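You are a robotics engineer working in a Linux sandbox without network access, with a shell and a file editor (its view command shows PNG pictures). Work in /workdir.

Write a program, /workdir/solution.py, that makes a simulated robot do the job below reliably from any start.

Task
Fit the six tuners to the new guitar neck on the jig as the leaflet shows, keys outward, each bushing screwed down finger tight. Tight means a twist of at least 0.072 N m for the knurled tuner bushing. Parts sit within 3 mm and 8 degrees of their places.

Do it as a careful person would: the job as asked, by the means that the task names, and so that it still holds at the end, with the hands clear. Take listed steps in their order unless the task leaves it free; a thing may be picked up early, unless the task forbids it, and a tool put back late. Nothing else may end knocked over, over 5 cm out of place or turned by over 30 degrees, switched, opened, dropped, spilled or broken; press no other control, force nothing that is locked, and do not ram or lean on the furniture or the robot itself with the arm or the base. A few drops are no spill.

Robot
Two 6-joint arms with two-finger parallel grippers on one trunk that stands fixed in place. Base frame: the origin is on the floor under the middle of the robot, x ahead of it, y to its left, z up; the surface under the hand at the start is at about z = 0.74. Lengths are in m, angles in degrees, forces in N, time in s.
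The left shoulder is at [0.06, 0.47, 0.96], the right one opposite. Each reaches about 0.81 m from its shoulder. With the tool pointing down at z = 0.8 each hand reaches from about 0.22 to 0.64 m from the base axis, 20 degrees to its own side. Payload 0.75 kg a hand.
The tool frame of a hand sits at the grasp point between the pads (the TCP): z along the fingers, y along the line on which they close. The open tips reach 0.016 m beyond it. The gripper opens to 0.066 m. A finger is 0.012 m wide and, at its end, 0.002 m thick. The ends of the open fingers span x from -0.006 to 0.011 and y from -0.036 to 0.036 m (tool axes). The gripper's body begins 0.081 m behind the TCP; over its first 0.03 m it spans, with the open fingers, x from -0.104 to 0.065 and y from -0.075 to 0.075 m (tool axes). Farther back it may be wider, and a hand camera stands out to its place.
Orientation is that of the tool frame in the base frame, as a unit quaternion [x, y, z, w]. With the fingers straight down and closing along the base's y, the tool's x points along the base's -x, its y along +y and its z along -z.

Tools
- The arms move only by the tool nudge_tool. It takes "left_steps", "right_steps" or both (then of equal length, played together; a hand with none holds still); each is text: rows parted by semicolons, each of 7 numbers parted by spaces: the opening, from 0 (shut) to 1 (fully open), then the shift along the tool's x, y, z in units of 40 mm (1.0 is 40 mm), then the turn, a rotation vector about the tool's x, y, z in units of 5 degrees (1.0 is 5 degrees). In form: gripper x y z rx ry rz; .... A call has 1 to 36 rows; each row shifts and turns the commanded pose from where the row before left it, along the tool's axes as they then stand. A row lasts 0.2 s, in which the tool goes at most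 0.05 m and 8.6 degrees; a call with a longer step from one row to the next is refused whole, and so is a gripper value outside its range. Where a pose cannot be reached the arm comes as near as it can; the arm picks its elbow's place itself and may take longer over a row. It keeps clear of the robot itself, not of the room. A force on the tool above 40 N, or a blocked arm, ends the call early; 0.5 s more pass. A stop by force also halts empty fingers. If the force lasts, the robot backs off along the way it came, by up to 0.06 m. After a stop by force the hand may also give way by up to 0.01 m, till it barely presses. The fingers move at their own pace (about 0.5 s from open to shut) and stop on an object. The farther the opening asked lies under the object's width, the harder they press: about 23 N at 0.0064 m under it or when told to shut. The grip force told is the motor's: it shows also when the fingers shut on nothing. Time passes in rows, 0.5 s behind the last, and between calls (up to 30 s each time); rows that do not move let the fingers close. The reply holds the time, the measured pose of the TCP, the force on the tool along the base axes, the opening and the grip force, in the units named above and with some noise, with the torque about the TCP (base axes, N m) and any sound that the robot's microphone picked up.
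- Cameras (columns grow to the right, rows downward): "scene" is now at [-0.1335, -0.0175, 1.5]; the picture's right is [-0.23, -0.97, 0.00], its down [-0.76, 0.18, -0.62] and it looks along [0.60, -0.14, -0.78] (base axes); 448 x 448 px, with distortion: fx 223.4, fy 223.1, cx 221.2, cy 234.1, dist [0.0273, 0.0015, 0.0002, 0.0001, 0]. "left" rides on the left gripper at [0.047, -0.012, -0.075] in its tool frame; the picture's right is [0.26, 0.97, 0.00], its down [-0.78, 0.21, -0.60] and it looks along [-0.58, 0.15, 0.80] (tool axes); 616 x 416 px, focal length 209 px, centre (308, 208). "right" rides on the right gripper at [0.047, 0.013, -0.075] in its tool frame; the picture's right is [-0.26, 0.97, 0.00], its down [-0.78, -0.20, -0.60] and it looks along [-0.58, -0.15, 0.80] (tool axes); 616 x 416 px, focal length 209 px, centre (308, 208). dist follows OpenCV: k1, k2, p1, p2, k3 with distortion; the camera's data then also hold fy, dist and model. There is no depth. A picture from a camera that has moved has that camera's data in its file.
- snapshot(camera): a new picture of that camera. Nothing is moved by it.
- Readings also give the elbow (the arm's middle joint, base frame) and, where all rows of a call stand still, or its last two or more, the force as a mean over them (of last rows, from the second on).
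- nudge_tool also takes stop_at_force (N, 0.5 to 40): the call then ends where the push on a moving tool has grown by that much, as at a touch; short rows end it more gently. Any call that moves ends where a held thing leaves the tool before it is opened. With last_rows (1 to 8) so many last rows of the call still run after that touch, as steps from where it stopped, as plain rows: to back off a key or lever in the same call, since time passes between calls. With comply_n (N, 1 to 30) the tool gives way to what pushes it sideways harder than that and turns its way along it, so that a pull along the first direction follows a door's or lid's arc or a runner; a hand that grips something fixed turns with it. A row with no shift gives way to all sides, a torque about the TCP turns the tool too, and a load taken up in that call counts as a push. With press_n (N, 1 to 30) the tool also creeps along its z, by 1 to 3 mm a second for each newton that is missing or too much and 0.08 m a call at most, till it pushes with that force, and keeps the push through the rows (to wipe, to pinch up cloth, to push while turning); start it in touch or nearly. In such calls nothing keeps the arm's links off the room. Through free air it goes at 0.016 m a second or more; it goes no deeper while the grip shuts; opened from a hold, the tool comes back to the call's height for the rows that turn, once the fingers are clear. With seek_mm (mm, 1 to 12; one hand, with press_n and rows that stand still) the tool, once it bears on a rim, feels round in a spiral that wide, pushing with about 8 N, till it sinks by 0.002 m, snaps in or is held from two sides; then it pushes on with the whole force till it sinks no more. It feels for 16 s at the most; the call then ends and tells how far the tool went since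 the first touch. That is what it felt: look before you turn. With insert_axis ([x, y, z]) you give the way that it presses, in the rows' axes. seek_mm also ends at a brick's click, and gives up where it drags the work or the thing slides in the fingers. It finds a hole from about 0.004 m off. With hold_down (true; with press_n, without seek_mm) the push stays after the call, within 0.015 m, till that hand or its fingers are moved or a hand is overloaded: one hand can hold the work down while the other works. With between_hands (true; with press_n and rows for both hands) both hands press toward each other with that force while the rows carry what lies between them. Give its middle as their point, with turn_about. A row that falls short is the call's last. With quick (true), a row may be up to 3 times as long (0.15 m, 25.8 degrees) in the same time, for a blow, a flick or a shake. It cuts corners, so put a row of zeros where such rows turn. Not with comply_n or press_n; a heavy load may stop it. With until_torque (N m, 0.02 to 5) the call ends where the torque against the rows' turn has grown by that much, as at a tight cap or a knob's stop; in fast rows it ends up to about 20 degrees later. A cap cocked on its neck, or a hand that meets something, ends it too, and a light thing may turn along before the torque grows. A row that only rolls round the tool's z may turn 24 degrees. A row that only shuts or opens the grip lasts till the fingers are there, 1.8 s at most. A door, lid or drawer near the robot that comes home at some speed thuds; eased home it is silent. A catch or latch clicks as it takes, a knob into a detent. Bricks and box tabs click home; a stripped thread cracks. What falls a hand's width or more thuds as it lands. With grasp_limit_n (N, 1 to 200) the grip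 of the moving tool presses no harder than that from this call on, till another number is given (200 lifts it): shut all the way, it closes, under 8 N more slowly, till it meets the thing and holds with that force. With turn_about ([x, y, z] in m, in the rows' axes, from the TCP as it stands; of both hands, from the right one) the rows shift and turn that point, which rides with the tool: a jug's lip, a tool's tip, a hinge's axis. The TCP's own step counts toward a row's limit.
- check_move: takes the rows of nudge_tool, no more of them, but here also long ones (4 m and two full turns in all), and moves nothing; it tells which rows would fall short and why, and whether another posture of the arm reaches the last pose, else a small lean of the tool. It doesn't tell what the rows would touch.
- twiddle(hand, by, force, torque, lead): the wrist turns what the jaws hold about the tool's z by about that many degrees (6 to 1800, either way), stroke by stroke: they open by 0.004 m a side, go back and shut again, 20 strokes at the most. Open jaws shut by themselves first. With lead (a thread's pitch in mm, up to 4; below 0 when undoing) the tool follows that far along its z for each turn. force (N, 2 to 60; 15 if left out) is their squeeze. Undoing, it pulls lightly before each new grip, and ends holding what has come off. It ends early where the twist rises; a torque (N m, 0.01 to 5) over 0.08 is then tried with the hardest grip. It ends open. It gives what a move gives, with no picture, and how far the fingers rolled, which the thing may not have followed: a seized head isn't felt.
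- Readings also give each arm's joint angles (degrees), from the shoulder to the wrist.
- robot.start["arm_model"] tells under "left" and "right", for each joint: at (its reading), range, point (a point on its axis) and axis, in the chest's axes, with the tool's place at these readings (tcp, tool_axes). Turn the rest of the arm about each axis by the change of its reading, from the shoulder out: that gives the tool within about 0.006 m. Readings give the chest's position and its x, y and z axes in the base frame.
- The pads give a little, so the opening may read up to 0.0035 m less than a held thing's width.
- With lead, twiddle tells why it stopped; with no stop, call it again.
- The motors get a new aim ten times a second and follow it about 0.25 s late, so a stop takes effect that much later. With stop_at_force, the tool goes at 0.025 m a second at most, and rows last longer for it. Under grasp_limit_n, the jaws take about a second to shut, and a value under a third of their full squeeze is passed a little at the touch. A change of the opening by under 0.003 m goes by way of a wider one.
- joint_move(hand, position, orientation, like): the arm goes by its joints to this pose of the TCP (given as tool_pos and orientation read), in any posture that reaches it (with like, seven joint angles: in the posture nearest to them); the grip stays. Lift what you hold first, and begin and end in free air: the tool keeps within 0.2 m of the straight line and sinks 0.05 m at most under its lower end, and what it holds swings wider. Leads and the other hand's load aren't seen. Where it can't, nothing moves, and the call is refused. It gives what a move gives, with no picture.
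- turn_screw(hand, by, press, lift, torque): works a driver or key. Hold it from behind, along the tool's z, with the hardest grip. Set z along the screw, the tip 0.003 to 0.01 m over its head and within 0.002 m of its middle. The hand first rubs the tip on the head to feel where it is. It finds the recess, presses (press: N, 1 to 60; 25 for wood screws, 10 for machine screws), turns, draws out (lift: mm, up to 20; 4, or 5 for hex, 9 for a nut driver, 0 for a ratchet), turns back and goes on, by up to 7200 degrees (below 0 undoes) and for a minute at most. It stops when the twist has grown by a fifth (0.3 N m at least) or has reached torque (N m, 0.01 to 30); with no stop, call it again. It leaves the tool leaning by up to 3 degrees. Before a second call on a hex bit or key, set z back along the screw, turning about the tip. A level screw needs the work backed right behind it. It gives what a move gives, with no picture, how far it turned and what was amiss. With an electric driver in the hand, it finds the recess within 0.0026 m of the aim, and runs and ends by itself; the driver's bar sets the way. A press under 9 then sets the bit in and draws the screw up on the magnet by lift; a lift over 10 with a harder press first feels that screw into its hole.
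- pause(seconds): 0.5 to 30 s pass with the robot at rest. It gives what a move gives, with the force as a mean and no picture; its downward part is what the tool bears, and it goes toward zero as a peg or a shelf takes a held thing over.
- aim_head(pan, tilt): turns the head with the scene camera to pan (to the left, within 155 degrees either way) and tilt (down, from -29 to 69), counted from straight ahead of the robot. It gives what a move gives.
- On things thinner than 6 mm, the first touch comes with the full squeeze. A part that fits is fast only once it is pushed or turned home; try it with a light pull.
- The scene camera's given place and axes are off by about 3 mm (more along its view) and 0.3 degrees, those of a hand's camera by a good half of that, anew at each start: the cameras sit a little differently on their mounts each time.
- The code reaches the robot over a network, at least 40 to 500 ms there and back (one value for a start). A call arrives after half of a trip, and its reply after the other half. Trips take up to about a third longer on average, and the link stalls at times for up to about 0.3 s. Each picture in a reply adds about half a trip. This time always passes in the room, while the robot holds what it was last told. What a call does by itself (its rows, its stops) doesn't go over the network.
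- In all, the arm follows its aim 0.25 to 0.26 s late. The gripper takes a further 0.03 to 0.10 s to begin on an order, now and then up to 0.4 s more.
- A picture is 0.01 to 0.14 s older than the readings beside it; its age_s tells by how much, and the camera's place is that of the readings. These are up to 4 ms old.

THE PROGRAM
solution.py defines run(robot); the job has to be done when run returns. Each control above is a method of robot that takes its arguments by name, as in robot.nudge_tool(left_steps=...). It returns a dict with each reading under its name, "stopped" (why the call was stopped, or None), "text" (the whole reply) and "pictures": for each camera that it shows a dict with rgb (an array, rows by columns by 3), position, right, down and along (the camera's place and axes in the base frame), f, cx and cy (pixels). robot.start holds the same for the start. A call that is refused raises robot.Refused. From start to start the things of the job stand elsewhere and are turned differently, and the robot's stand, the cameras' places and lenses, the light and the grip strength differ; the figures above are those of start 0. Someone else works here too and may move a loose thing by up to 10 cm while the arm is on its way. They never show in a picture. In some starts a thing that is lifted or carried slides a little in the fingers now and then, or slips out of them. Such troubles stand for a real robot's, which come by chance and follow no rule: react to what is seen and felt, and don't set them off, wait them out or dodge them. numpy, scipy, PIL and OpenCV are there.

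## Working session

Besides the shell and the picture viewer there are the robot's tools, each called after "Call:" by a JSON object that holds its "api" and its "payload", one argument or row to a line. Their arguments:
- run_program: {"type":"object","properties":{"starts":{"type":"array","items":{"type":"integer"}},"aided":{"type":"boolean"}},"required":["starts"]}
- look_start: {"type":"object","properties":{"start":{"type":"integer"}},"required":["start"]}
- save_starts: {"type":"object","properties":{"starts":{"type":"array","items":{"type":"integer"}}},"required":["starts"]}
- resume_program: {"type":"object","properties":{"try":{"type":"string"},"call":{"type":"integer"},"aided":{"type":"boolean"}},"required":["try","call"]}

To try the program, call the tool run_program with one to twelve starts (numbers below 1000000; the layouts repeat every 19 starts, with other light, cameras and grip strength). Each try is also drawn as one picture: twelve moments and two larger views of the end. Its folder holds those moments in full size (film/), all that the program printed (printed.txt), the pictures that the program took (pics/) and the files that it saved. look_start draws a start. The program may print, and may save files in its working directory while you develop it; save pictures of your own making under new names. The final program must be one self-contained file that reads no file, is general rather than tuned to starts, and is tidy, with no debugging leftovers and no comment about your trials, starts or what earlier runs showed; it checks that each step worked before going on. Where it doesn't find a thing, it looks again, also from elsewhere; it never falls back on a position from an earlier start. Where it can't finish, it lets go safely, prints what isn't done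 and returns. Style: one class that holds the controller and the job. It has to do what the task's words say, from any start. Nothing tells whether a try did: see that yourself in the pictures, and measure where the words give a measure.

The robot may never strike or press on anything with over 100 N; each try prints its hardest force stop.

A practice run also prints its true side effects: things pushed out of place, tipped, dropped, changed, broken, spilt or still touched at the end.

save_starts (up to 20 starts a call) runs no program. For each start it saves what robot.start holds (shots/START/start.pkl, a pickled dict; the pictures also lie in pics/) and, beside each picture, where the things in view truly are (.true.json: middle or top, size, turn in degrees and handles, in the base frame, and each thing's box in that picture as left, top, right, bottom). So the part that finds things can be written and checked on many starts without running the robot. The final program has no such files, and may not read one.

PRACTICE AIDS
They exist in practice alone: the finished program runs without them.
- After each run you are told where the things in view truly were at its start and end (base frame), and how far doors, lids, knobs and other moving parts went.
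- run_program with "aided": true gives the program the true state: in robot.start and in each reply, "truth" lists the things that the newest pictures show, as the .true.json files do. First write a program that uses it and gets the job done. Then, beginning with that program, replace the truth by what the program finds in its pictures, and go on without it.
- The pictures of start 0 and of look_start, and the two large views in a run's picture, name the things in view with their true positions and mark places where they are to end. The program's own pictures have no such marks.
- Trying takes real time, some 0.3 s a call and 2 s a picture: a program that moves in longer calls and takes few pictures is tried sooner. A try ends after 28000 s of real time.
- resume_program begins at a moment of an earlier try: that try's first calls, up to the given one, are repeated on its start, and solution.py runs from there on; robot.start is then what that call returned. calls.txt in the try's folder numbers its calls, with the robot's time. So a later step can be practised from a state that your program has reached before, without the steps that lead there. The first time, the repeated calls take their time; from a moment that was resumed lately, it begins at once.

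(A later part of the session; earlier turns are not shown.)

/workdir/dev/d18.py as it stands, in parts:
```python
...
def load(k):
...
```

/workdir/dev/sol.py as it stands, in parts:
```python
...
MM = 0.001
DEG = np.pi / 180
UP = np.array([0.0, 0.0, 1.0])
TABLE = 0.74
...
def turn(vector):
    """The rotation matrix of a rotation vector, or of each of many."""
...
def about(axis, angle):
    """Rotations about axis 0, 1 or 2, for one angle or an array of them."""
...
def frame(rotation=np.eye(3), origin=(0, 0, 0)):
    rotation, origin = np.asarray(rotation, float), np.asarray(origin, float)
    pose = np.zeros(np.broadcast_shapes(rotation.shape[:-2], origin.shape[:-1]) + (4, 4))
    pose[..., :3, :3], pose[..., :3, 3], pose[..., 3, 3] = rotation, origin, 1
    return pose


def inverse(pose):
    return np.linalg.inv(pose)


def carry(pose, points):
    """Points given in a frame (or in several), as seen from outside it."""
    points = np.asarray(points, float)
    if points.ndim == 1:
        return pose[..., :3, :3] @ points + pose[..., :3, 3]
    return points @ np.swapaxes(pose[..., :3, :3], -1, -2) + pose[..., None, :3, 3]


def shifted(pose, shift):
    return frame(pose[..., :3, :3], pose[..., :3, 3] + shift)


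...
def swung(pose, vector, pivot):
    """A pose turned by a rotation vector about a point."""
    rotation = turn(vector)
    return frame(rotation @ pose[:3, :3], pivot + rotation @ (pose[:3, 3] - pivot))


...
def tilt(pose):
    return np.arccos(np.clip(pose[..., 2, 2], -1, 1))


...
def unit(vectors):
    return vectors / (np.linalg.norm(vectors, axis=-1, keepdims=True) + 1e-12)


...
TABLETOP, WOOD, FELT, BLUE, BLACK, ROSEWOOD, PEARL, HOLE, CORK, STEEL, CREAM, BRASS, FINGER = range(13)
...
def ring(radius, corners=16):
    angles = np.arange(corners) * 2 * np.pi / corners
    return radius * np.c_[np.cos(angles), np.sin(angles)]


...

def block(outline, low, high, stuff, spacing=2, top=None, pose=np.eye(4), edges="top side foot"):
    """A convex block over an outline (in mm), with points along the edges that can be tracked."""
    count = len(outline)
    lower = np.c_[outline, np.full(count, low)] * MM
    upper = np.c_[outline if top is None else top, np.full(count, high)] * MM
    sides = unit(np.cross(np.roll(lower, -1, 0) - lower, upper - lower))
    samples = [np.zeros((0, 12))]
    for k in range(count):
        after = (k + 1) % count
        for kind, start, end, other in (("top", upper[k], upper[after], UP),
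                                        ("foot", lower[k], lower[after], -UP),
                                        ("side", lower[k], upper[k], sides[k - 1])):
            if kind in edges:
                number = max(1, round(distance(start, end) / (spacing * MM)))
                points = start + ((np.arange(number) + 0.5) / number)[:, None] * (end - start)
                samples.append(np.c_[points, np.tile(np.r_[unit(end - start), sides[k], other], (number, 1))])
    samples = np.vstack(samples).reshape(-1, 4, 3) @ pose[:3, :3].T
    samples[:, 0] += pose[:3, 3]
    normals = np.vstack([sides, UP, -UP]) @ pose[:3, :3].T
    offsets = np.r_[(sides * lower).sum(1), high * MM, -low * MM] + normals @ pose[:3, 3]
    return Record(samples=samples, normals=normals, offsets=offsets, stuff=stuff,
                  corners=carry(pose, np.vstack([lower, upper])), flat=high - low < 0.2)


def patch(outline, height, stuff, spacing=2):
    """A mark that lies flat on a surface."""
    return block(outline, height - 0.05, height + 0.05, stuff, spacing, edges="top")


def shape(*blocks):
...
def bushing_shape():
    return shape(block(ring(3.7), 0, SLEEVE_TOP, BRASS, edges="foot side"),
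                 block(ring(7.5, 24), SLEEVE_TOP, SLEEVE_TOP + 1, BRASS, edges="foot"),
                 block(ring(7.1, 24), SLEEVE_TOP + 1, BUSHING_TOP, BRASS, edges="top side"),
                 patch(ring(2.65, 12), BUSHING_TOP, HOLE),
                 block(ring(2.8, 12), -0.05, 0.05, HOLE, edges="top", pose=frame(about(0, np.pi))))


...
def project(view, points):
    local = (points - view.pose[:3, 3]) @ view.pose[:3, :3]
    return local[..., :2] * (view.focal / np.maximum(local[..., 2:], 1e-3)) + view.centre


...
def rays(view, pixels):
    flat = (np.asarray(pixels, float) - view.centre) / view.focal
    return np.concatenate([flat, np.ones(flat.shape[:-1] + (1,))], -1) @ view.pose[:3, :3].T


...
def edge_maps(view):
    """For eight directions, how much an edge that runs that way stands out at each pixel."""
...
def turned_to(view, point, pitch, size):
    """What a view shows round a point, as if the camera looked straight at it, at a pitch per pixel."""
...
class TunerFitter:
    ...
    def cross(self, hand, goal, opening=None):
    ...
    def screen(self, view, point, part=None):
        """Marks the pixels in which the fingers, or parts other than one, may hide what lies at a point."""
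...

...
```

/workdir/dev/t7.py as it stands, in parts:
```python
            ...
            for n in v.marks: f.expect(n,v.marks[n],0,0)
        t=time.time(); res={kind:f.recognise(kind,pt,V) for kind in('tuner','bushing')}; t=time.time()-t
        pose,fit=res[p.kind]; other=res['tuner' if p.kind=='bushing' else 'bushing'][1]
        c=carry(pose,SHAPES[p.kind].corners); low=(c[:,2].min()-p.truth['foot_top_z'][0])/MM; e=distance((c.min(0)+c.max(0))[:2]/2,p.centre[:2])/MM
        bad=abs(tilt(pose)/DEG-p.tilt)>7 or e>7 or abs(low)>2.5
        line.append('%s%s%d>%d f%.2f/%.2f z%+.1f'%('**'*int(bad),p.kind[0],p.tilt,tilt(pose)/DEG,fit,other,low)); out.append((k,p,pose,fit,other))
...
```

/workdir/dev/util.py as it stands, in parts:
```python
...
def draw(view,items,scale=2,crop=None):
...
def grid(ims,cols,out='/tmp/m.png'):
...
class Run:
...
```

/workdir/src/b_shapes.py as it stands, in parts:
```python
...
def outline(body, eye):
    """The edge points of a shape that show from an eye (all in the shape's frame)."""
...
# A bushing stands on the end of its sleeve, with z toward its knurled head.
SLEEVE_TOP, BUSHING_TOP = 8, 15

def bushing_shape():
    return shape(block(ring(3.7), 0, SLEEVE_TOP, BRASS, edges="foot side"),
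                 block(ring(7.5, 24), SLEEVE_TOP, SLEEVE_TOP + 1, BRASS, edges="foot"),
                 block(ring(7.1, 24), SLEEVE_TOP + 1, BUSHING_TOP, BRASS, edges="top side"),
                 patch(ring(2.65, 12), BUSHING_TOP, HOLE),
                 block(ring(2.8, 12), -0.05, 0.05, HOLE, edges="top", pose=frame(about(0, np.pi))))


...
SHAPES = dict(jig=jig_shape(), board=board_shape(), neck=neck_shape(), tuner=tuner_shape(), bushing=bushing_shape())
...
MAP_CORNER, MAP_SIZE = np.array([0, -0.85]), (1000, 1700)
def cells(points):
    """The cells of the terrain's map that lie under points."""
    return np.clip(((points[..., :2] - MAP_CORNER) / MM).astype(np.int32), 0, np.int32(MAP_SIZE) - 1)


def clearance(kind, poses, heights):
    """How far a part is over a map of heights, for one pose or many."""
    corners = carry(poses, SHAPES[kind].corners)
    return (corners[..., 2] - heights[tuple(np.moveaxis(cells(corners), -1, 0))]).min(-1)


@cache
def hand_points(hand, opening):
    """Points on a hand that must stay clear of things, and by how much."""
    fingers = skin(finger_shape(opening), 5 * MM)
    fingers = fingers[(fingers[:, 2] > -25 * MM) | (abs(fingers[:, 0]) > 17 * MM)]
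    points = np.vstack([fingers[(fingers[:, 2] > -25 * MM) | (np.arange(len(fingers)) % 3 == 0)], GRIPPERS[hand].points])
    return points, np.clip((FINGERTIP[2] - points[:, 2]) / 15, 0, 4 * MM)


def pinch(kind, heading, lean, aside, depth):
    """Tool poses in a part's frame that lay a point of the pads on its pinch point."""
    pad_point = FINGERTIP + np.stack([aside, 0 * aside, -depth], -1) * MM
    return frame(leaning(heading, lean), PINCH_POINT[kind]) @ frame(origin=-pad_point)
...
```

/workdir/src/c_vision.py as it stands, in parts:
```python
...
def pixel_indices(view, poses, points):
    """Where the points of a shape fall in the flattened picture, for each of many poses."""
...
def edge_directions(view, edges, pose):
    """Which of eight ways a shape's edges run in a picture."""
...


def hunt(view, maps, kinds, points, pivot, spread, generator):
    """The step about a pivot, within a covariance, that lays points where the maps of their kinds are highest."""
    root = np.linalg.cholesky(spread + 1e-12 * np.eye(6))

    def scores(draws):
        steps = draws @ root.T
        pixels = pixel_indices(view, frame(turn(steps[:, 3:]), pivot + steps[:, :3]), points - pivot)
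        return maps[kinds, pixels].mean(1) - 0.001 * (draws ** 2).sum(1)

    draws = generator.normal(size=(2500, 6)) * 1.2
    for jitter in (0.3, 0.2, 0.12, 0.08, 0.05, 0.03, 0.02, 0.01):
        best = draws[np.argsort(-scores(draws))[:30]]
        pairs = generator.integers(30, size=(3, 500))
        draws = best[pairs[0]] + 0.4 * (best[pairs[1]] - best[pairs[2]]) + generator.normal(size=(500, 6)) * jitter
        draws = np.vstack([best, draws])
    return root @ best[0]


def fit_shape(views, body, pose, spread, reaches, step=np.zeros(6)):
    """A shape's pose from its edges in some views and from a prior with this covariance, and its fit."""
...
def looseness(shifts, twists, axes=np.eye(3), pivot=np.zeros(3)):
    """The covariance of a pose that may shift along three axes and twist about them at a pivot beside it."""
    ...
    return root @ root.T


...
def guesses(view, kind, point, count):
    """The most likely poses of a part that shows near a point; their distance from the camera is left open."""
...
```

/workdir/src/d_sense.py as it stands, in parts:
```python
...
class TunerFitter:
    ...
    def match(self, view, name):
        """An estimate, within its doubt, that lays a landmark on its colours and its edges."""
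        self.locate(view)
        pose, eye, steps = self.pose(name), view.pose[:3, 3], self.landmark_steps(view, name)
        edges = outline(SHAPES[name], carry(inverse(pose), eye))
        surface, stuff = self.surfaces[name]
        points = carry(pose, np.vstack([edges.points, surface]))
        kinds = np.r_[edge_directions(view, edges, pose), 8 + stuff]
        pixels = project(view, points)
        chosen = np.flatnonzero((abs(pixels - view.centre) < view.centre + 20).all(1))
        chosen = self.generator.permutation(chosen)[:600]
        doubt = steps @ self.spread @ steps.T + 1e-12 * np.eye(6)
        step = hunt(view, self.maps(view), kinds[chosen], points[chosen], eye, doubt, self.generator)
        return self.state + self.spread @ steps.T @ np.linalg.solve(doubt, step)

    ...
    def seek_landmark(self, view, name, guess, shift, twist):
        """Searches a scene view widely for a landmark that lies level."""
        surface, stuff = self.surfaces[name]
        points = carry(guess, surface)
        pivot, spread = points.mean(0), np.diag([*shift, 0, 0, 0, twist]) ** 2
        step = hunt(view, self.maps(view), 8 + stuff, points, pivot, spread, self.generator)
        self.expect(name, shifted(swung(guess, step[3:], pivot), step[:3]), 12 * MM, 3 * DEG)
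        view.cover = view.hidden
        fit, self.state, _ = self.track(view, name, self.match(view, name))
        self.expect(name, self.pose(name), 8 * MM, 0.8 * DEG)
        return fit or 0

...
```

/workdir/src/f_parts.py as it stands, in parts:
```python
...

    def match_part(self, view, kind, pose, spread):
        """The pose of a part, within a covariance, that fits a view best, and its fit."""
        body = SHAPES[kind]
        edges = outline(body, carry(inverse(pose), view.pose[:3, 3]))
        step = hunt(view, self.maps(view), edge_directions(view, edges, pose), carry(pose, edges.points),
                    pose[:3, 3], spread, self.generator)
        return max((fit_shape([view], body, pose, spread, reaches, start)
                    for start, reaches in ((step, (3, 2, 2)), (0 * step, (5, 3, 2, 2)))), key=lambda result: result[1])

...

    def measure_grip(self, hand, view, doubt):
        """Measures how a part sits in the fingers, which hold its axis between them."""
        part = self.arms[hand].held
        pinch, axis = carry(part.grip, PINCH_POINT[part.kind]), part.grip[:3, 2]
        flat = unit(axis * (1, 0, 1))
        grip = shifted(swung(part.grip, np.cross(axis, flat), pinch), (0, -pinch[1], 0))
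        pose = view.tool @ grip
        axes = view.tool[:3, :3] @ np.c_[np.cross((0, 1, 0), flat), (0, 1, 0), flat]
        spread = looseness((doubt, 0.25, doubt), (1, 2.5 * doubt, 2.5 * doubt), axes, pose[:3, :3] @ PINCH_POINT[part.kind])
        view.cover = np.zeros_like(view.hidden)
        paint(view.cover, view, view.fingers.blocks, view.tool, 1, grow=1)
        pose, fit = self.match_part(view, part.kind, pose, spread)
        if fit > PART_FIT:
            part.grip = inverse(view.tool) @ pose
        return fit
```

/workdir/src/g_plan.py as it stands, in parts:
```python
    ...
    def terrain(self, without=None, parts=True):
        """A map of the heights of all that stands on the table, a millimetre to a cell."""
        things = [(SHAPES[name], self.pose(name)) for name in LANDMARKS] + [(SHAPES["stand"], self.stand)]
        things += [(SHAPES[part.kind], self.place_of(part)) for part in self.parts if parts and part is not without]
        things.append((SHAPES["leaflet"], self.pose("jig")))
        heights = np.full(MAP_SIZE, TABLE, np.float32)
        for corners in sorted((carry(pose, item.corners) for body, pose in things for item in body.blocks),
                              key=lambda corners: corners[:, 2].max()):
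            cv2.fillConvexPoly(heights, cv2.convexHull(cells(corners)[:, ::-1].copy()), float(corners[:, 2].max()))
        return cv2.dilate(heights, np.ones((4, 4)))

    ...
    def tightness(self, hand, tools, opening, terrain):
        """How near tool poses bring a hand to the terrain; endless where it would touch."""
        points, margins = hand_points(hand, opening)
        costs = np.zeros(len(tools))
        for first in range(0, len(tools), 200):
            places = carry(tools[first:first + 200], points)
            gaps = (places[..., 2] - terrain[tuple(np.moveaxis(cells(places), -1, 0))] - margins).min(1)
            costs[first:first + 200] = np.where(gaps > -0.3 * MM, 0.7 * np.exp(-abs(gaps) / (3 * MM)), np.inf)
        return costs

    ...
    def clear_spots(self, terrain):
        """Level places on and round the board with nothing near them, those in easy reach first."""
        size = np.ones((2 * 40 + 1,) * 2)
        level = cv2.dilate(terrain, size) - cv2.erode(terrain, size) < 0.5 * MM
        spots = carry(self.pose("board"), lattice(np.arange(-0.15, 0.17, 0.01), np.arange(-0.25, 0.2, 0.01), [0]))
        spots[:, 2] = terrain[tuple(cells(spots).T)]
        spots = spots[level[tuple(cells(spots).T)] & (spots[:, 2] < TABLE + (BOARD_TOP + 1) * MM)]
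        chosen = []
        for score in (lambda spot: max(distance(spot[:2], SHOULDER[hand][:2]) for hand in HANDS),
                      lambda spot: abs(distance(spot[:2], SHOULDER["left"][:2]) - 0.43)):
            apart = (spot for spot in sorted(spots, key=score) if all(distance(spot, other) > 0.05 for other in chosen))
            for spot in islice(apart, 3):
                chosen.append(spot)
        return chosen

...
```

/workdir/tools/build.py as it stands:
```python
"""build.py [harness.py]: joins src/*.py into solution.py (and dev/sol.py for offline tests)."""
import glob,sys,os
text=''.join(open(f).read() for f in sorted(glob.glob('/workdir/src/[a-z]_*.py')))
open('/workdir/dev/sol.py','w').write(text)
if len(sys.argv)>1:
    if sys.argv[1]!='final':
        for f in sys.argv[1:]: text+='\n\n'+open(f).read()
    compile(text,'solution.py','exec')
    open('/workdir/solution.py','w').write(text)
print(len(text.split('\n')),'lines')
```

View /tmp/m.png

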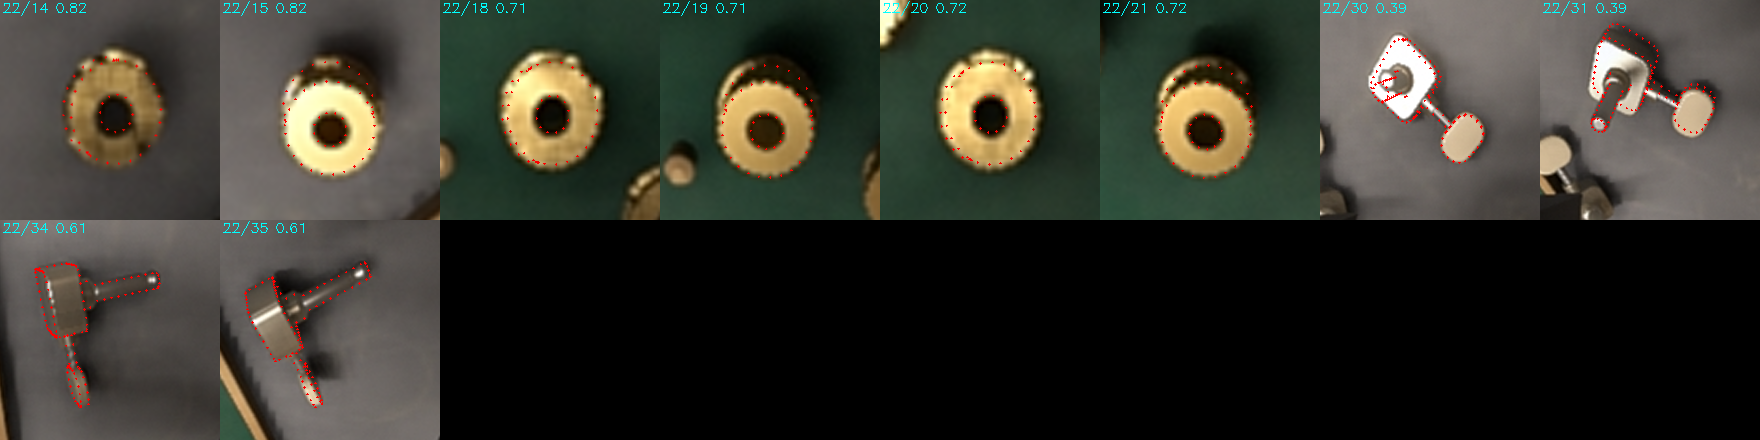

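```bash
cd /workdir; python - <<'E'
p='/workdir/src/c_vision.py'; s=open(p).read()
a=s.index("def hunt("); b=s.index("    draws = generator.normal(size=(2500")
s=s[:a]+'''def hunt(clues, pivot, spread, generator):
    """The step about a pivot, within a covariance, that lays points where the maps of their kinds are highest.

    Each clue is a view, its maps, the kinds of the points and the points.
    """
    root = np.linalg.cholesky(spread + 1e-12 * np.eye(6))

    def scores(draws):
        steps = draws @ root.T
        poses = frame(turn(steps[:, 3:]), pivot + steps[:, :3])
        return sum(maps[kinds, pixel_indices(view, poses, points - pivot)].mean(1) - 0.001 * (draws ** 2).sum(1)
                   for view, maps, kinds, points in clues)

'''+s[b:]
open(p,'w').write(s)
p='/workdir/src/d_sense.py'; s=open(p).read()
s=s.replace("hunt(view, self.maps(view), kinds[chosen], points[chosen], eye,","hunt([(view, self.maps(view), kinds[chosen], points[chosen])], eye,")
s=s.replace("hunt(view, self.maps(view), 8 + stuff, points, pivot,","hunt([(view, self.maps(view), 8 + stuff, points)], pivot,")
open(p,'w').write(s)
p='/workdir/src/b_shapes.py'; s=open(p).read()
s=s.replace('''def clearance(kind, poses, heights):
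    """How far a part is over a map of heights, for one pose or many."""
    corners = carry(poses, SHAPES[kind].corners)
    return (corners[..., 2] - heights[tuple(np.moveaxis(cells(corners), -1, 0))]).min(-1)
''','''def clearance(kind, poses, heights):
    """How far a part is over a map of heights, for one pose or many."""
    corners = carry(poses, SHAPES[kind].corners)
    return (corners[..., 2] - heights[cells(corners)]).min(-1)


def askew(pose):
    """How far a part's axis is from the vertical, be it upright or upside down."""
    return min(tilt(pose), np.pi - tilt(pose))


def levelled(kind, pose, heights):
    """A nearly level pose of a part, set flat on the surface that lies nearest to its foot."""
    pose = swung(pose, np.cross(pose[:3, 2], UP * np.sign(pose[2, 2])), carry(pose, SHAPES[kind].corners.mean(0)))
    corners = carry(pose, SHAPES[kind].corners)
    drops = heights[cells(corners)] - corners[:, 2].min()
    return shifted(pose, drops[abs(drops).argmin()] * UP)
''')
s=s.replace("    return np.clip(((points[..., :2] - MAP_CORNER) / MM).astype(np.int32), 0, np.int32(MAP_SIZE) - 1)",
"    indices = np.clip(((points[..., :2] - MAP_CORNER) / MM).astype(np.int32), 0, np.int32(MAP_SIZE) - 1)\n    return indices[..., 0], indices[..., 1]")
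open(p,'w').write(s)
p='/workdir/src/g_plan.py'; s=open(p).read()
s=s.replace("cv2.convexHull(cells(corners)[:, ::-1].copy())","cv2.convexHull(np.stack(cells(corners)[::-1], 1))").replace("terrain[tuple(np.moveaxis(cells(places), -1, 0))]","terrain[cells(places)]").replace("tuple(cells(spots).T)","cells(spots)")
open(p,'w').write(s)

p='/workdir/src/f_parts.py'; s=open(p).read()
a=s.index("    def match_part("); b=s.index("    def measure_grip(")
s=s[:a]+'''    def clue(self, view, kind, pose):
        """A view with its maps, and the directions and places of the edges that a part shows in it."""
        edges = outline(SHAPES[kind], carry(inverse(pose), view.pose[:3, 3]))
        return view, self.maps(view), edge_directions(view, edges, pose), carry(pose, edges.points)

    def match_part(self, views, kind, pose, spread):
        """The pose of a part, within a covariance, that fits some views best, and its fit."""
        step = hunt([self.clue(view, kind, pose) for view in views], pose[:3, 3], spread, self.generator)
        return max((fit_shape(views, SHAPES[kind], pose, spread, reaches, start)
                    for start, reaches in ((step, (3, 2, 2)), (0 * step, (5, 3, 2, 2)))), key=lambda result: result[1])

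    def range_part(self, views, kind, pose, eye, floor):
        """Slides a pose along the sight line from an eye to where it rests on the floor and suits the views."""
        shifts = np.arange(-30, 31)[:, None] * MM * unit(carry(pose, SHAPES[kind].corners.mean(0)) - eye)
        scores = -0.012 * np.minimum(abs(clearance(kind, shifted(pose, shifts), floor)), 12 * MM) / MM
        for view, maps, ways, points in (self.clue(view, kind, pose) for view in views):
            scores += maps[ways, pixel_indices(view, frame(origin=shifts), points)].mean(1)
        return shifted(pose, shifts[scores.argmax()])

    def rest_part(self, views, kind, pose, floor):
        """Fits a part that rests on something near a pose, standing flat if it can; gives its pose and its fit."""
        options = [(pose, looseness((2, 2, 2), (4, 4, 4)), 0)]
        if askew(pose) < 22 * DEG:
            options.append((levelled(kind, pose, floor), looseness((2.5, 2.5, 0.5), (0.3, 0.3, 5)), 0.06))
        results = []
        for start, spread, bonus in options:
            pose, fit = self.match_part(views, kind, start, spread)
            if len(views) > 1:
                fit = np.mean([fit_shape([view], SHAPES[kind], pose, looseness([0.6] * 3, [0.5] * 3), (2, 2, 2))[1] for view in views])
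            results.append((pose, fit + bonus - max(abs(clearance(kind, pose, floor)) - 3 * MM, 0) / 0.1))
        return max(results, key=lambda result: result[1])

    def recognise(self, views, kind, point):
        """The pose of a part near a point that explains some views best, and its fit."""
        floor, spread = self.terrain(parts=False), looseness((2, 2, 2), (7, 7, 7))
        tries = [fit_shape(views, SHAPES[kind], self.range_part(views, kind, pose, view.pose[:3, 3], floor), spread, (4, 3, 2))
                 for view in views for pose in guesses(view, kind, point, 6)]
        return max((self.rest_part(views, kind, pose, floor) for pose, _ in sorted(tries, key=lambda result: -result[1])[:3]),
                   key=lambda result: result[1])

'''+s[b:]
s=s.replace("self.match_part(view, part.kind, pose, spread)","self.match_part([view], part.kind, pose, spread)")
open(p,'w').write(s)
E
sed -i 's/f.recognise(kind,pt,V)/f.recognise(V,kind,pt)/; s/or e>7 or abs(low)>2.5/or e>7 or (abs(low)>2.5 and p.tilt<5)/' dev/t7.py
python tools/build.py; cd dev; (python t7.py 19 22 24 25 28 29 > /tmp/a.txt; cp /tmp/m.png /tmp/m1.png; cp /tmp/rec.pkl /tmp/rec1.pkl) & (cd /workdir/dev; sleep 15; python t7.py 30 32 34 35 36 27 > /tmp/b.txt); wait; cat /tmp/a.txt /tmp/b.txt
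```

```text
1558 lines
19 2.8s t0>0 f0.65/0.38 z-0.7 | t0>0 f0.69/0.47 z-1.1 | t0>0 f0.75/0.41 z-1.0 | t0>0 f0.75/0.45 z-0.2 | b0>0 f0.82/0.34 z+0.6 | b0>0 f0.79/0.49 z+1.1 | b90>92 f0.69/0.17 z+1.8 | t0>0 f0.78/0.41 z-0.1 | b0>0 f0.79/0.25 z+1.0 | b0>0 f0.81/0.25 z+0.5 | b0>0 f0.78/0.27 z+0.5 | t0>0 f0.77/0.44 z-0.5
22 2.6s b0>0 f0.75/0.11 z-0.3 | b0>0 f0.84/0.23 z+0.5 | t0>0 f0.68/0.38 z-0.7 | **b0>12 f0.69/0.32 z+0.2 | b0>0 f0.73/0.34 z+1.4 | t0>0 f0.73/0.41 z-0.0 | b0>0 f0.90/0.09 z+0.5 | t0>0 f0.74/0.42 z+0.1 | t37>36 f0.74/0.48 z+0.4 | t0>0 f0.68/0.48 z-0.6 | b0>0 f0.65/0.29 z+0.2 | t106>105 f0.64/0.39 z+8.2
24 3.3s b0>0 f0.71/0.11 z+0.2 | t0>0 f0.69/0.41 z-1.1 | **b0>12 f0.79/0.22 z+0.6 | t0>0 f0.76/0.38 z-0.1 | **t0>178 f0.44/0.42 z-29.1 | b0>0 f0.86/0.18 z-0.0 | t15>14 f0.75/0.48 z+0.3 | **t15>162 f0.48/0.36 z-25.7 | t42>39 f0.69/0.38 z+3.1 | b0>0 f0.81/0.26 z+0.6 | b0>0 f0.83/0.25 z+0.7 | b0>0 f0.73/0.24 z+0.6
25 2.8s t0>0 f0.68/0.43 z+0.2 | b0>0 f0.83/0.34 z+0.8 | **b180>37 f0.65/0.25 z-3.9 | t0>0 f0.78/0.42 z+0.2 | t0>0 f0.78/0.39 z-0.1 | b0>5 f0.63/0.29 z-0.2 | b0>0 f0.62/0.29 z+0.7 | t0>0 f0.70/0.52 z+0.3 | b0>0 f0.73/0.29 z+1.0 | t0>0 f0.74/0.41 z+0.2 | t0>0 f0.74/0.51 z+0.0 | b0>0 f0.79/0.23 z+0.9
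28 2.7s b0>0 f0.82/0.21 z-0.0 | t107>106 f0.68/0.30 z+11.4 | b0>0 f0.85/0.34 z+1.3 | t0>0 f0.70/0.40 z-1.0 | t0>0 f0.67/0.44 z-1.1 | t15>14 f0.76/0.41 z+0.3 | **t0>177 f0.46/0.45 z-28.8 | t0>0 f0.78/0.47 z+0.3 | b90>92 f0.72/0.24 z+2.7 | b69>69 f0.76/0.12 z+6.4 | b0>0 f0.81/0.26 z+0.5 | b0>0 f0.81/0.26 z+0.9
29 2.9s b0>0 f0.70/0.32 z+0.3 | t0>0 f0.64/0.45 z-0.5 | b0>0 f0.69/0.19 z+0.7 | b0>0 f0.80/0.56 z+0.8 | b90>90 f0.79/0.31 z+2.5 | b0>5 f0.68/0.27 z-0.3 | t0>0 f0.80/0.40 z+0.3 | **t0>175 f0.42/0.45 z-30.4 | t0>0 f0.72/0.45 z-0.5 | b90>91 f0.71/0.22 z+3.6 | **t14>164 f0.51/0.52 z-26.7 | t0>0 f0.74/0.51 z-0.2
30 2.8s b0>0 f0.85/0.26 z+0.5 | t0>0 f0.63/0.54 z-1.0 | b0>0 f0.78/0.24 z+0.6 | t0>0 f0.59/0.51 z-0.9 | t0>0 f0.72/0.45 z-0.2 | b0>5 f0.70/0.29 z-0.2 | t0>0 f0.70/0.45 z-0.0 | t0>0 f0.69/0.47 z-1.0 | b0>0 f0.77/0.27 z+1.0 | **t107>107 f0.73/0.42 z+11.1 | b0>0 f0.73/0.28 z+0.7 | b0>0 f0.80/0.34 z+0.8
32 2.5s b0>0 f0.79/0.21 z-0.6 | b180>176 f0.74/0.34 z+0.6 | b0>0 f0.71/0.22 z-0.3 | b0>0 f0.70/0.24 z-0.5 | **t23>22 f0.65/0.48 z+5.0 | b0>0 f0.78/0.44 z+0.4 | b0>0 f0.70/0.32 z+0.9 | **t24>23 f0.75/0.45 z+5.3 | t0>0 f0.64/0.46 z-1.0 | t0>0 f0.77/0.45 z-0.5 | t0>0 f0.75/0.54 z-0.4 | t90>89 f0.63/0.41 z+0.1
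34 2.5s b0>0 f0.81/0.29 z+0.9 | b0>0 f0.78/0.33 z+0.2 | b0>0 f0.75/0.32 z-0.5 | **b0>12 f0.80/0.15 z-0.5 | t0>0 f0.73/0.49 z-0.3 | **t36>35 f0.52/0.38 z+1.6 | t0>0 f0.56/0.37 z-0.9 | t0>0 f0.57/0.48 z-0.4 | t0>0 f0.53/0.41 z+0.1 | **t107>105 f0.59/0.44 z+15.0 | b90>91 f0.80/0.37 z+4.1 | b0>0 f0.51/0.25 z-1.1
35 3.1s b0>0 f0.81/0.12 z-0.5 | b0>0 f0.71/0.27 z-0.5 | b0>0 f0.71/0.17 z-0.0 | **t90>90 f0.65/0.43 z-0.6 | t0>0 f0.77/0.40 z+0.2 | t0>0 f0.73/0.39 z-0.1 | b180>179 f0.66/0.31 z+0.6 | **b0>10 f0.70/0.47 z-0.2 | t0>0 f0.70/0.43 z+0.8 | b0>0 f0.74/0.34 z+0.3 | t0>0 f0.73/0.44 z-0.2 | t0>0 f0.71/0.38 z-0.7
36 2.3s b0>0 f0.81/0.36 z+0.6 | t0>0 f0.67/0.45 z-0.9 | t90>90 f0.68/0.52 z-0.5 | b0>0 f0.76/0.24 z+0.5 | b0>0 f0.80/0.23 z+0.1 | **b0>0 f0.80/0.13 z+3.0 | b0>0 f0.70/0.26 z+0.8 | b0>0 f0.65/0.30 z+1.0 | t0>0 f0.76/0.49 z+0.3 | t16>14 f0.70/0.53 z+0.5 | t0>0 f0.67/0.47 z-1.1 | **t16>162 f0.44/0.44 z-26.2
27 2.4s b0>0 f0.80/0.26 z+1.3 | **b180>39 f0.64/0.04 z-4.8 | **b0>12 f0.72/0.27 z+0.4 | **t26>25 f0.73/0.39 z+5.3 | b0>6 f0.60/0.28 z+0.0 | t0>0 f0.77/0.43 z+0.7 | b0>6 f0.59/0.27 z-0.4 | **b0>18 f0.64/0.22 z+0.7 | t0>0 f0.70/0.39 z-1.0 | t0>0 f0.79/0.38 z+0.6 | t0>0 f0.69/0.52 z-0.2 | t19>18 f0.72/0.46 z+0.2
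```

```bash
cd /workdir/dev; cat > t8.py <<'E'
from d18 import *
out=pickle.load(open('/tmp/rec1.pkl','rb'))+pickle.load(open('/tmp/rec.pkl','rb')); ims=[]; Rs={}
sel=[o for o in out if o[1].kind=='bushing' and o[1].tilt>10]
sel=[o for o in sel if o[1].tilt<100][:6]+[o for o in sel if o[1].tilt>100][:3]+[o for o in out if o[1].kind=='bushing' and o[1].tilt<10 and tilt(o[2])<.02][5:30:8][:3]
for k,p,pose,fit,other in sel:
    R=Rs.setdefault(k,Run(f'018_start{k}'))
    for n in p.views:
        v=R.view(n); v.cover=v.hidden; c=carry(pose,[0,0,.008]); t=turned_to(v,c,.0001,300); t.image=cv2.remap(v.image,project(v,t.pose[:3,3]+rays(t,np.indices((300,300)).T)).astype(np.float32),None,cv2.INTER_CUBIC); t.hidden=np.zeros((300,300),np.uint8)
        t.image=255*(t.image.clip(0,255)/255)**.7
        ims.append(draw(t,[(SHAPES['bushing'],pose,(255,0,0))],1))
grid(ims,6)
E
python t8.py
```

```text
(no output)
```

View /tmp/m.png

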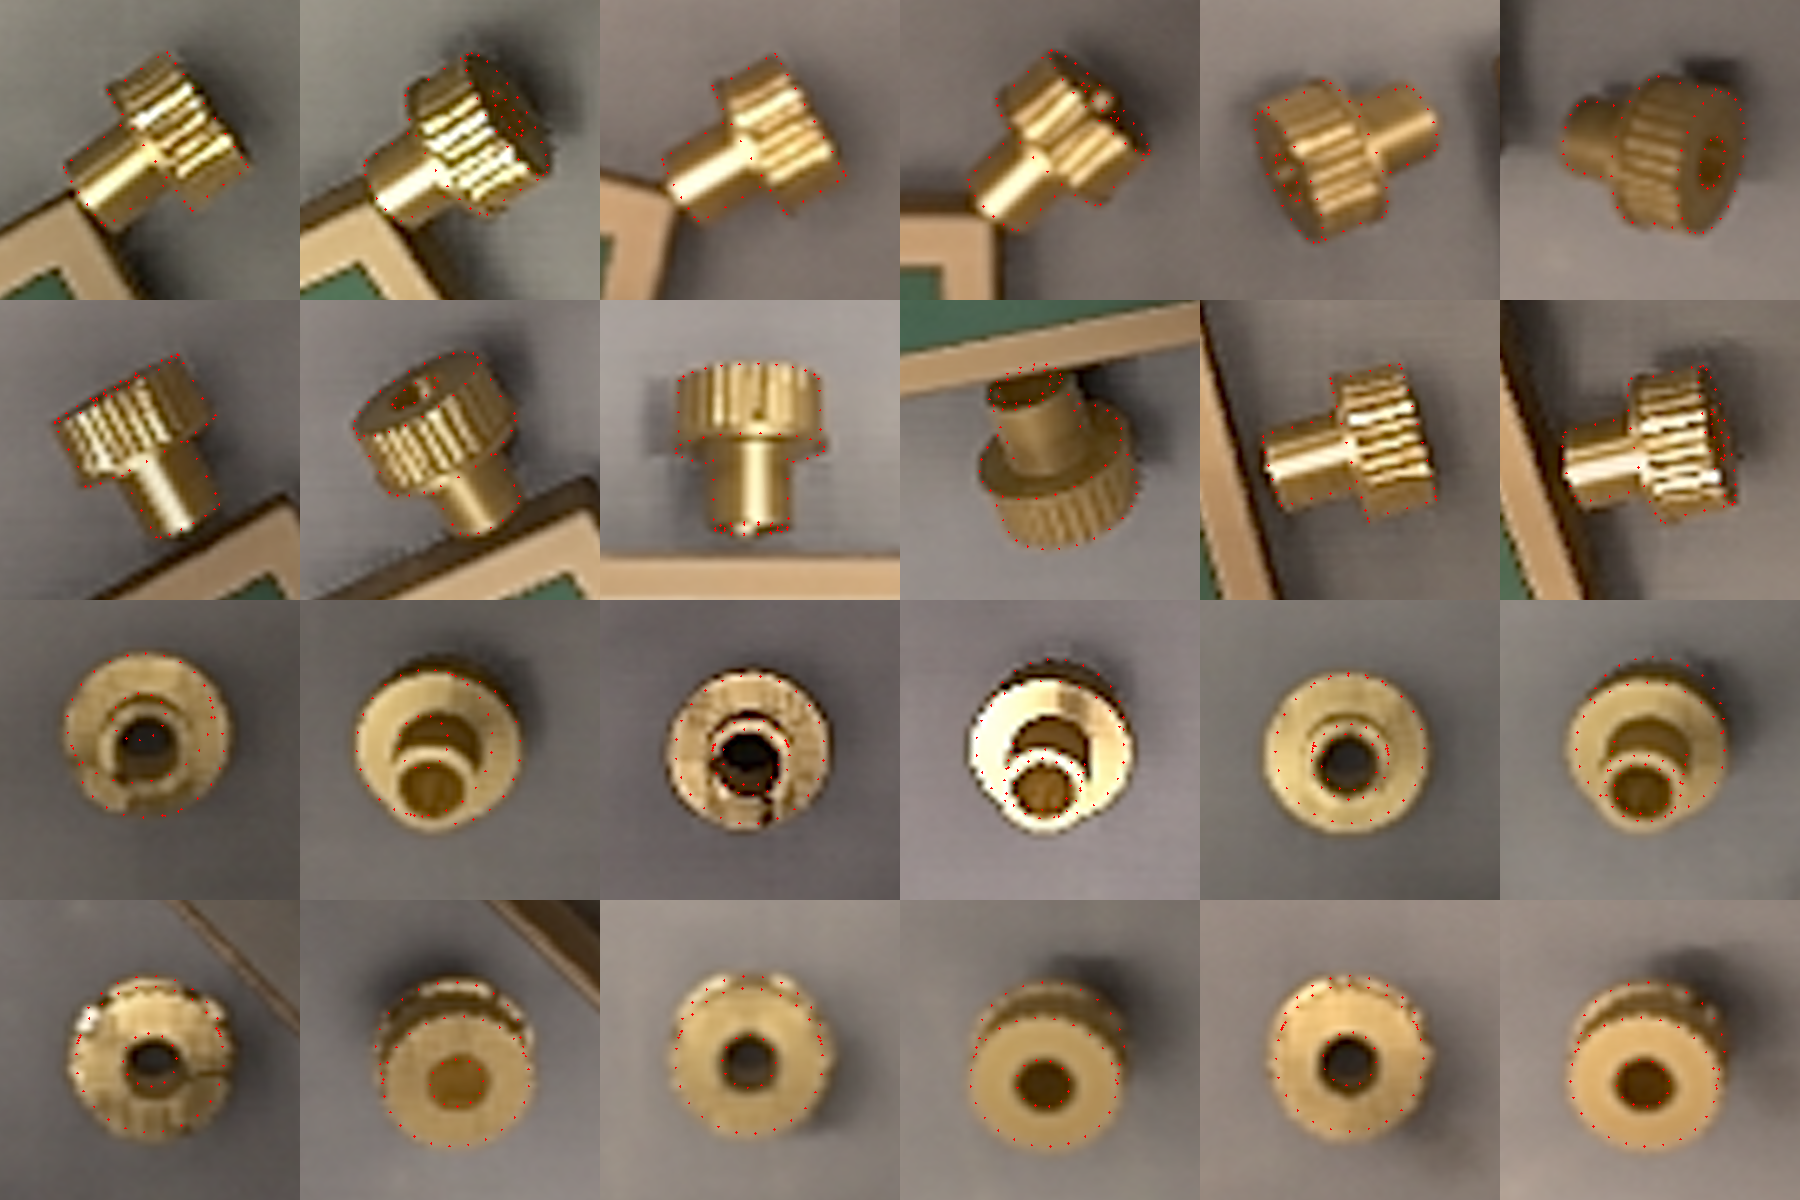

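```bash
cd /workdir/dev; cat > t9.py <<'E'
from d18 import *
out=pickle.load(open('/tmp/rec1.pkl','rb'))+pickle.load(open('/tmp/rec.pkl','rb')); Rs={}; D=[]
for k,p,pose,fit,other in out:
    if p.kind!='bushing' or abs(tilt(pose)/DEG-p.tilt)>20: continue
    R=Rs.setdefault(k,Run(f'018_start{k}')); V=[R.view(n) for n in p.views]
    for v in V: v.cover=v.hidden
    if p.tilt<5:
        pose=swung(pose,np.cross(pose[:3,2],UP),carry(pose,[0,0,.015])); pose[2,3]=.752 if pose[2,3]>.746 else .74; S=looseness((2,2,.3),(.3,.3,1))
    else: S=looseness((2,2,2),(3,3,3))
    D.append([V,pose,S,3 if p.tilt>5 else 1])
D=[d for i,d in enumerate(D) if d[3]>1 or i%2]
def body(q):
    sr,st,fr,ft,hr,top,hole=q
    return shape(block(ring(sr),0,st,BRASS,edges="foot side"),block(ring(fr,24),st,st+ft,BRASS,edges="foot"),block(ring(hr,24),st+ft,top,BRASS,edges="top side"),
       patch(ring(hole,12),top,HOLE),block(ring(hole+.1,12),-.05,.05,HOLE,edges="top",pose=frame(about(0,np.pi))))
def ev(q,keep=False):
    b=body(q); s=0
    for d in D:
        pose,fit=fit_shape(d[0],b,d[1],d[2],(3,2,2)); s+=fit*d[3]
    return s/sum(d[3] for d in D)
q=np.array([3.9,8,7.9,1,7.3,15,2.7]); best=ev(q); print(ev([3.7,8,7.5,1,7.1,15,2.65]),best)
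for it in range(2):
  for i in (2,4,5,1,0,6):
    for s in (1,-1):
        while True:
            r=q.copy(); r[i]+=s*(.3 if i in(1,5) else .12); e=ev(r)
            if e>best+2e-4: q,best=r,e
            else: break
  print(q,best,flush=True)
E
time python t9.py
```

```text
0.6768618999961201 0.7445653482267901
[ 4.02  8.3   7.9   1.    7.42 15.    3.18] 0.7962168637046774
[ 4.14  8.3   8.02  1.    7.42 15.    3.06] 0.8015946418534674
real	0m27.711s
user	0m23.230s
sys	0m4.561s
```

```bash
cd /workdir; python - <<'E'
p='/workdir/src/b_shapes.py'; s=open(p).read()
s=s.replace('block(ring(3.7), 0, SLEEVE_TOP, BRASS, edges="foot side")','block(ring(4.1), 0, SLEEVE_TOP, BRASS, edges="foot side")').replace("ring(7.5, 24), SLEEVE_TOP,","ring(8, 24), SLEEVE_TOP,").replace("ring(7.1, 24)","ring(7.4, 24)").replace("ring(2.65, 12)","ring(3, 12)").replace("ring(2.8, 12)","ring(3.1, 12)").replace("SLEEVE_TOP, BUSHING_TOP = 8, 15","SLEEVE_TOP, BUSHING_TOP = 8.2, 15")
open(p,'w').write(s)
E
python tools/build.py; cd dev; cat > t10.py <<'E'
from d18 import *
ims=[]
for k,n in ((24,20),(24,26),(28,24),(29,26),(29,32),(36,34)):
    R,f,P=load(k); p=[p for p in P if n in p.views][0]; V=[R.view(n) for n in p.views]; pt=p.point.copy(); pt[2]=TABLE+.012
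    for v in V: f.screen(v,pt)
    floor=f.terrain(parts=False)
    for v in V:
        G=guesses(v,'tuner',pt,12); s=''
        for g in G:
            r=f.range_part(V,'tuner',g,v.pose[:3,3],floor); q,fit=fit_shape(V,SHAPES['tuner'],r,looseness((2,2,2),(7,7,7)),(4,3,2))
            s+=' %d(%+d)>%d:%.2f'%(tilt(g)/DEG,clearance('tuner',r,floor)/MM,tilt(q)/DEG,fit)
        print(k,v.number,s)
        t=turned_to(v,pt,.001,124); m=edge_maps(t).reshape(8,124,124)
        ims+=[draw(v,[(SHAPES['tuner'],G[0],(255,0,0))],2,(project(v,pt),62)),cv2.resize(np.dstack([(m[i]*400).clip(0,255) for i in(0,3,5)]).astype(np.uint8),None,fx=2,fy=2)]
grid(ims,8)
E
python t10.py
```

```text
1558 lines
24 20  156(-25)>157:0.28 165(-29)>170:0.49 156(-25)>157:0.34 158(-27)>158:0.29 142(-26)>143:0.26 10(-31)>9:0.22 11(-1)>12:0.20 26(-19)>26:0.27 130(-9)>128:0.18 133(-13)>134:0.22 141(-1)>140:0.15 38(+2)>38:0.16
24 21  149(-4)>149:0.18 139(-21)>140:0.25 10(-10)>10:0.27 176(-31)>174:0.32 108(+0)>106:0.18 47(-30)>46:0.20 125(-17)>126:0.18 3(+0)>4:0.24 10(-2)>11:0.18 150(-25)>150:0.24 149(-21)>149:0.20 19(-12)>20:0.25
24 26  173(-14)>173:0.32 148(-20)>154:0.44 6(-1)>6:0.31 154(-6)>156:0.33 142(-34)>144:0.35 124(-7)>129:0.33 40(-15)>40:0.34 4(-51)>3:0.25 28(-5)>26:0.27 136(-3)>135:0.25 32(-30)>32:0.28 33(-18)>33:0.23
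24 27  163(-28)>164:0.54 143(-37)>147:0.42 126(-17)>127:0.43 36(-11)>37:0.25 127(-4)>126:0.29 5(+0)>6:0.27 166(-27)>164:0.30 8(-18)>8:0.30 112(-27)>112:0.24 82(-58)>81:0.22 157(-27)>158:0.29 52(-23)>51:0.28
28 24  168(-26)>167:0.44 149(-26)>154:0.44 158(-24)>158:0.40 11(+0)>10:0.29 151(-1)>150:0.23 139(-21)>141:0.36 147(-31)>150:0.36 55(-36)>56:0.33 136(-30)>136:0.31 7(-2)>7:0.29 28(+5)>28:0.25 163(-39)>161:0.26
28 25  167(-28)>171:0.47 3(+0)>3:0.36 44(-9)>43:0.27 144(-2)>145:0.35 160(-13)>159:0.37 4(+2)>4:0.35 146(-25)>153:0.42 130(+0)>132:0.37 45(-17)>44:0.37 121(-15)>121:0.29 147(-9)>146:0.35 132(-14)>131:0.25
29 26  169(-26)>176:0.55 156(+0)>156:0.19 152(-32)>157:0.45 10(-5)>10:0.37 141(-25)>143:0.31 141(-4)>143:0.20 132(-8)>132:0.26 39(-25)>39:0.33 128(-38)>129:0.37 8(-3)>9:0.20 146(+0)>145:0.13 39(-2)>38:0.19
29 27  166(-32)>167:0.55 19(-6)>18:0.30 107(+0)>107:0.21 168(-37)>167:0.30 108(-23)>107:0.29 48(-42)>47:0.26 11(-8)>11:0.19 29(-7)>29:0.29 96(-30)>96:0.27 118(+0)>119:0.14 150(-29)>153:0.33 11(-31)>11:0.28
29 32  156(-2)>157:0.23 148(-21)>152:0.43 172(-17)>175:0.50 8(-3)>8:0.50 136(-12)>137:0.35 138(-7)>137:0.27 5(-8)>5:0.32 32(-16)>32:0.38 124(-37)>124:0.39 43(-16)>43:0.36 43(-6)>39:0.37 133(-27)>131:0.38
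29 33  162(-30)>162:0.54 139(-42)>141:0.43 130(-19)>130:0.38 23(+0)>20:0.32 52(-25)>52:0.37 137(-42)>138:0.37 160(-31)>161:0.32 115(-27)>116:0.37 11(+3)>12:0.33 117(-1)>117:0.31 7(-36)>6:0.34 5(-3)>6:0.27
36 34  3(-2)>3:0.32 152(+0)>153:0.22 154(-5)>155:0.23 148(-33)>149:0.37 34(-11)>33:0.40 135(+0)>135:0.23 8(+3)>9:0.20 159(-2)>159:0.26 152(-13)>152:0.25 133(-40)>134:0.38 139(+0)>139:0.20 30(-9)>29:0.32
36 35  158(-39)>161:0.47 149(-5)>151:0.28 121(-33)>121:0.40 94(-42)>94:0.27 114(-13)>113:0.33 52(-35)>53:0.27 27(-33)>27:0.39 127(-16)>127:0.25 71(-49)>71:0.33 83(-33)>83:0.33 170(-39)>167:0.25 9(-13)>9:0.26
```

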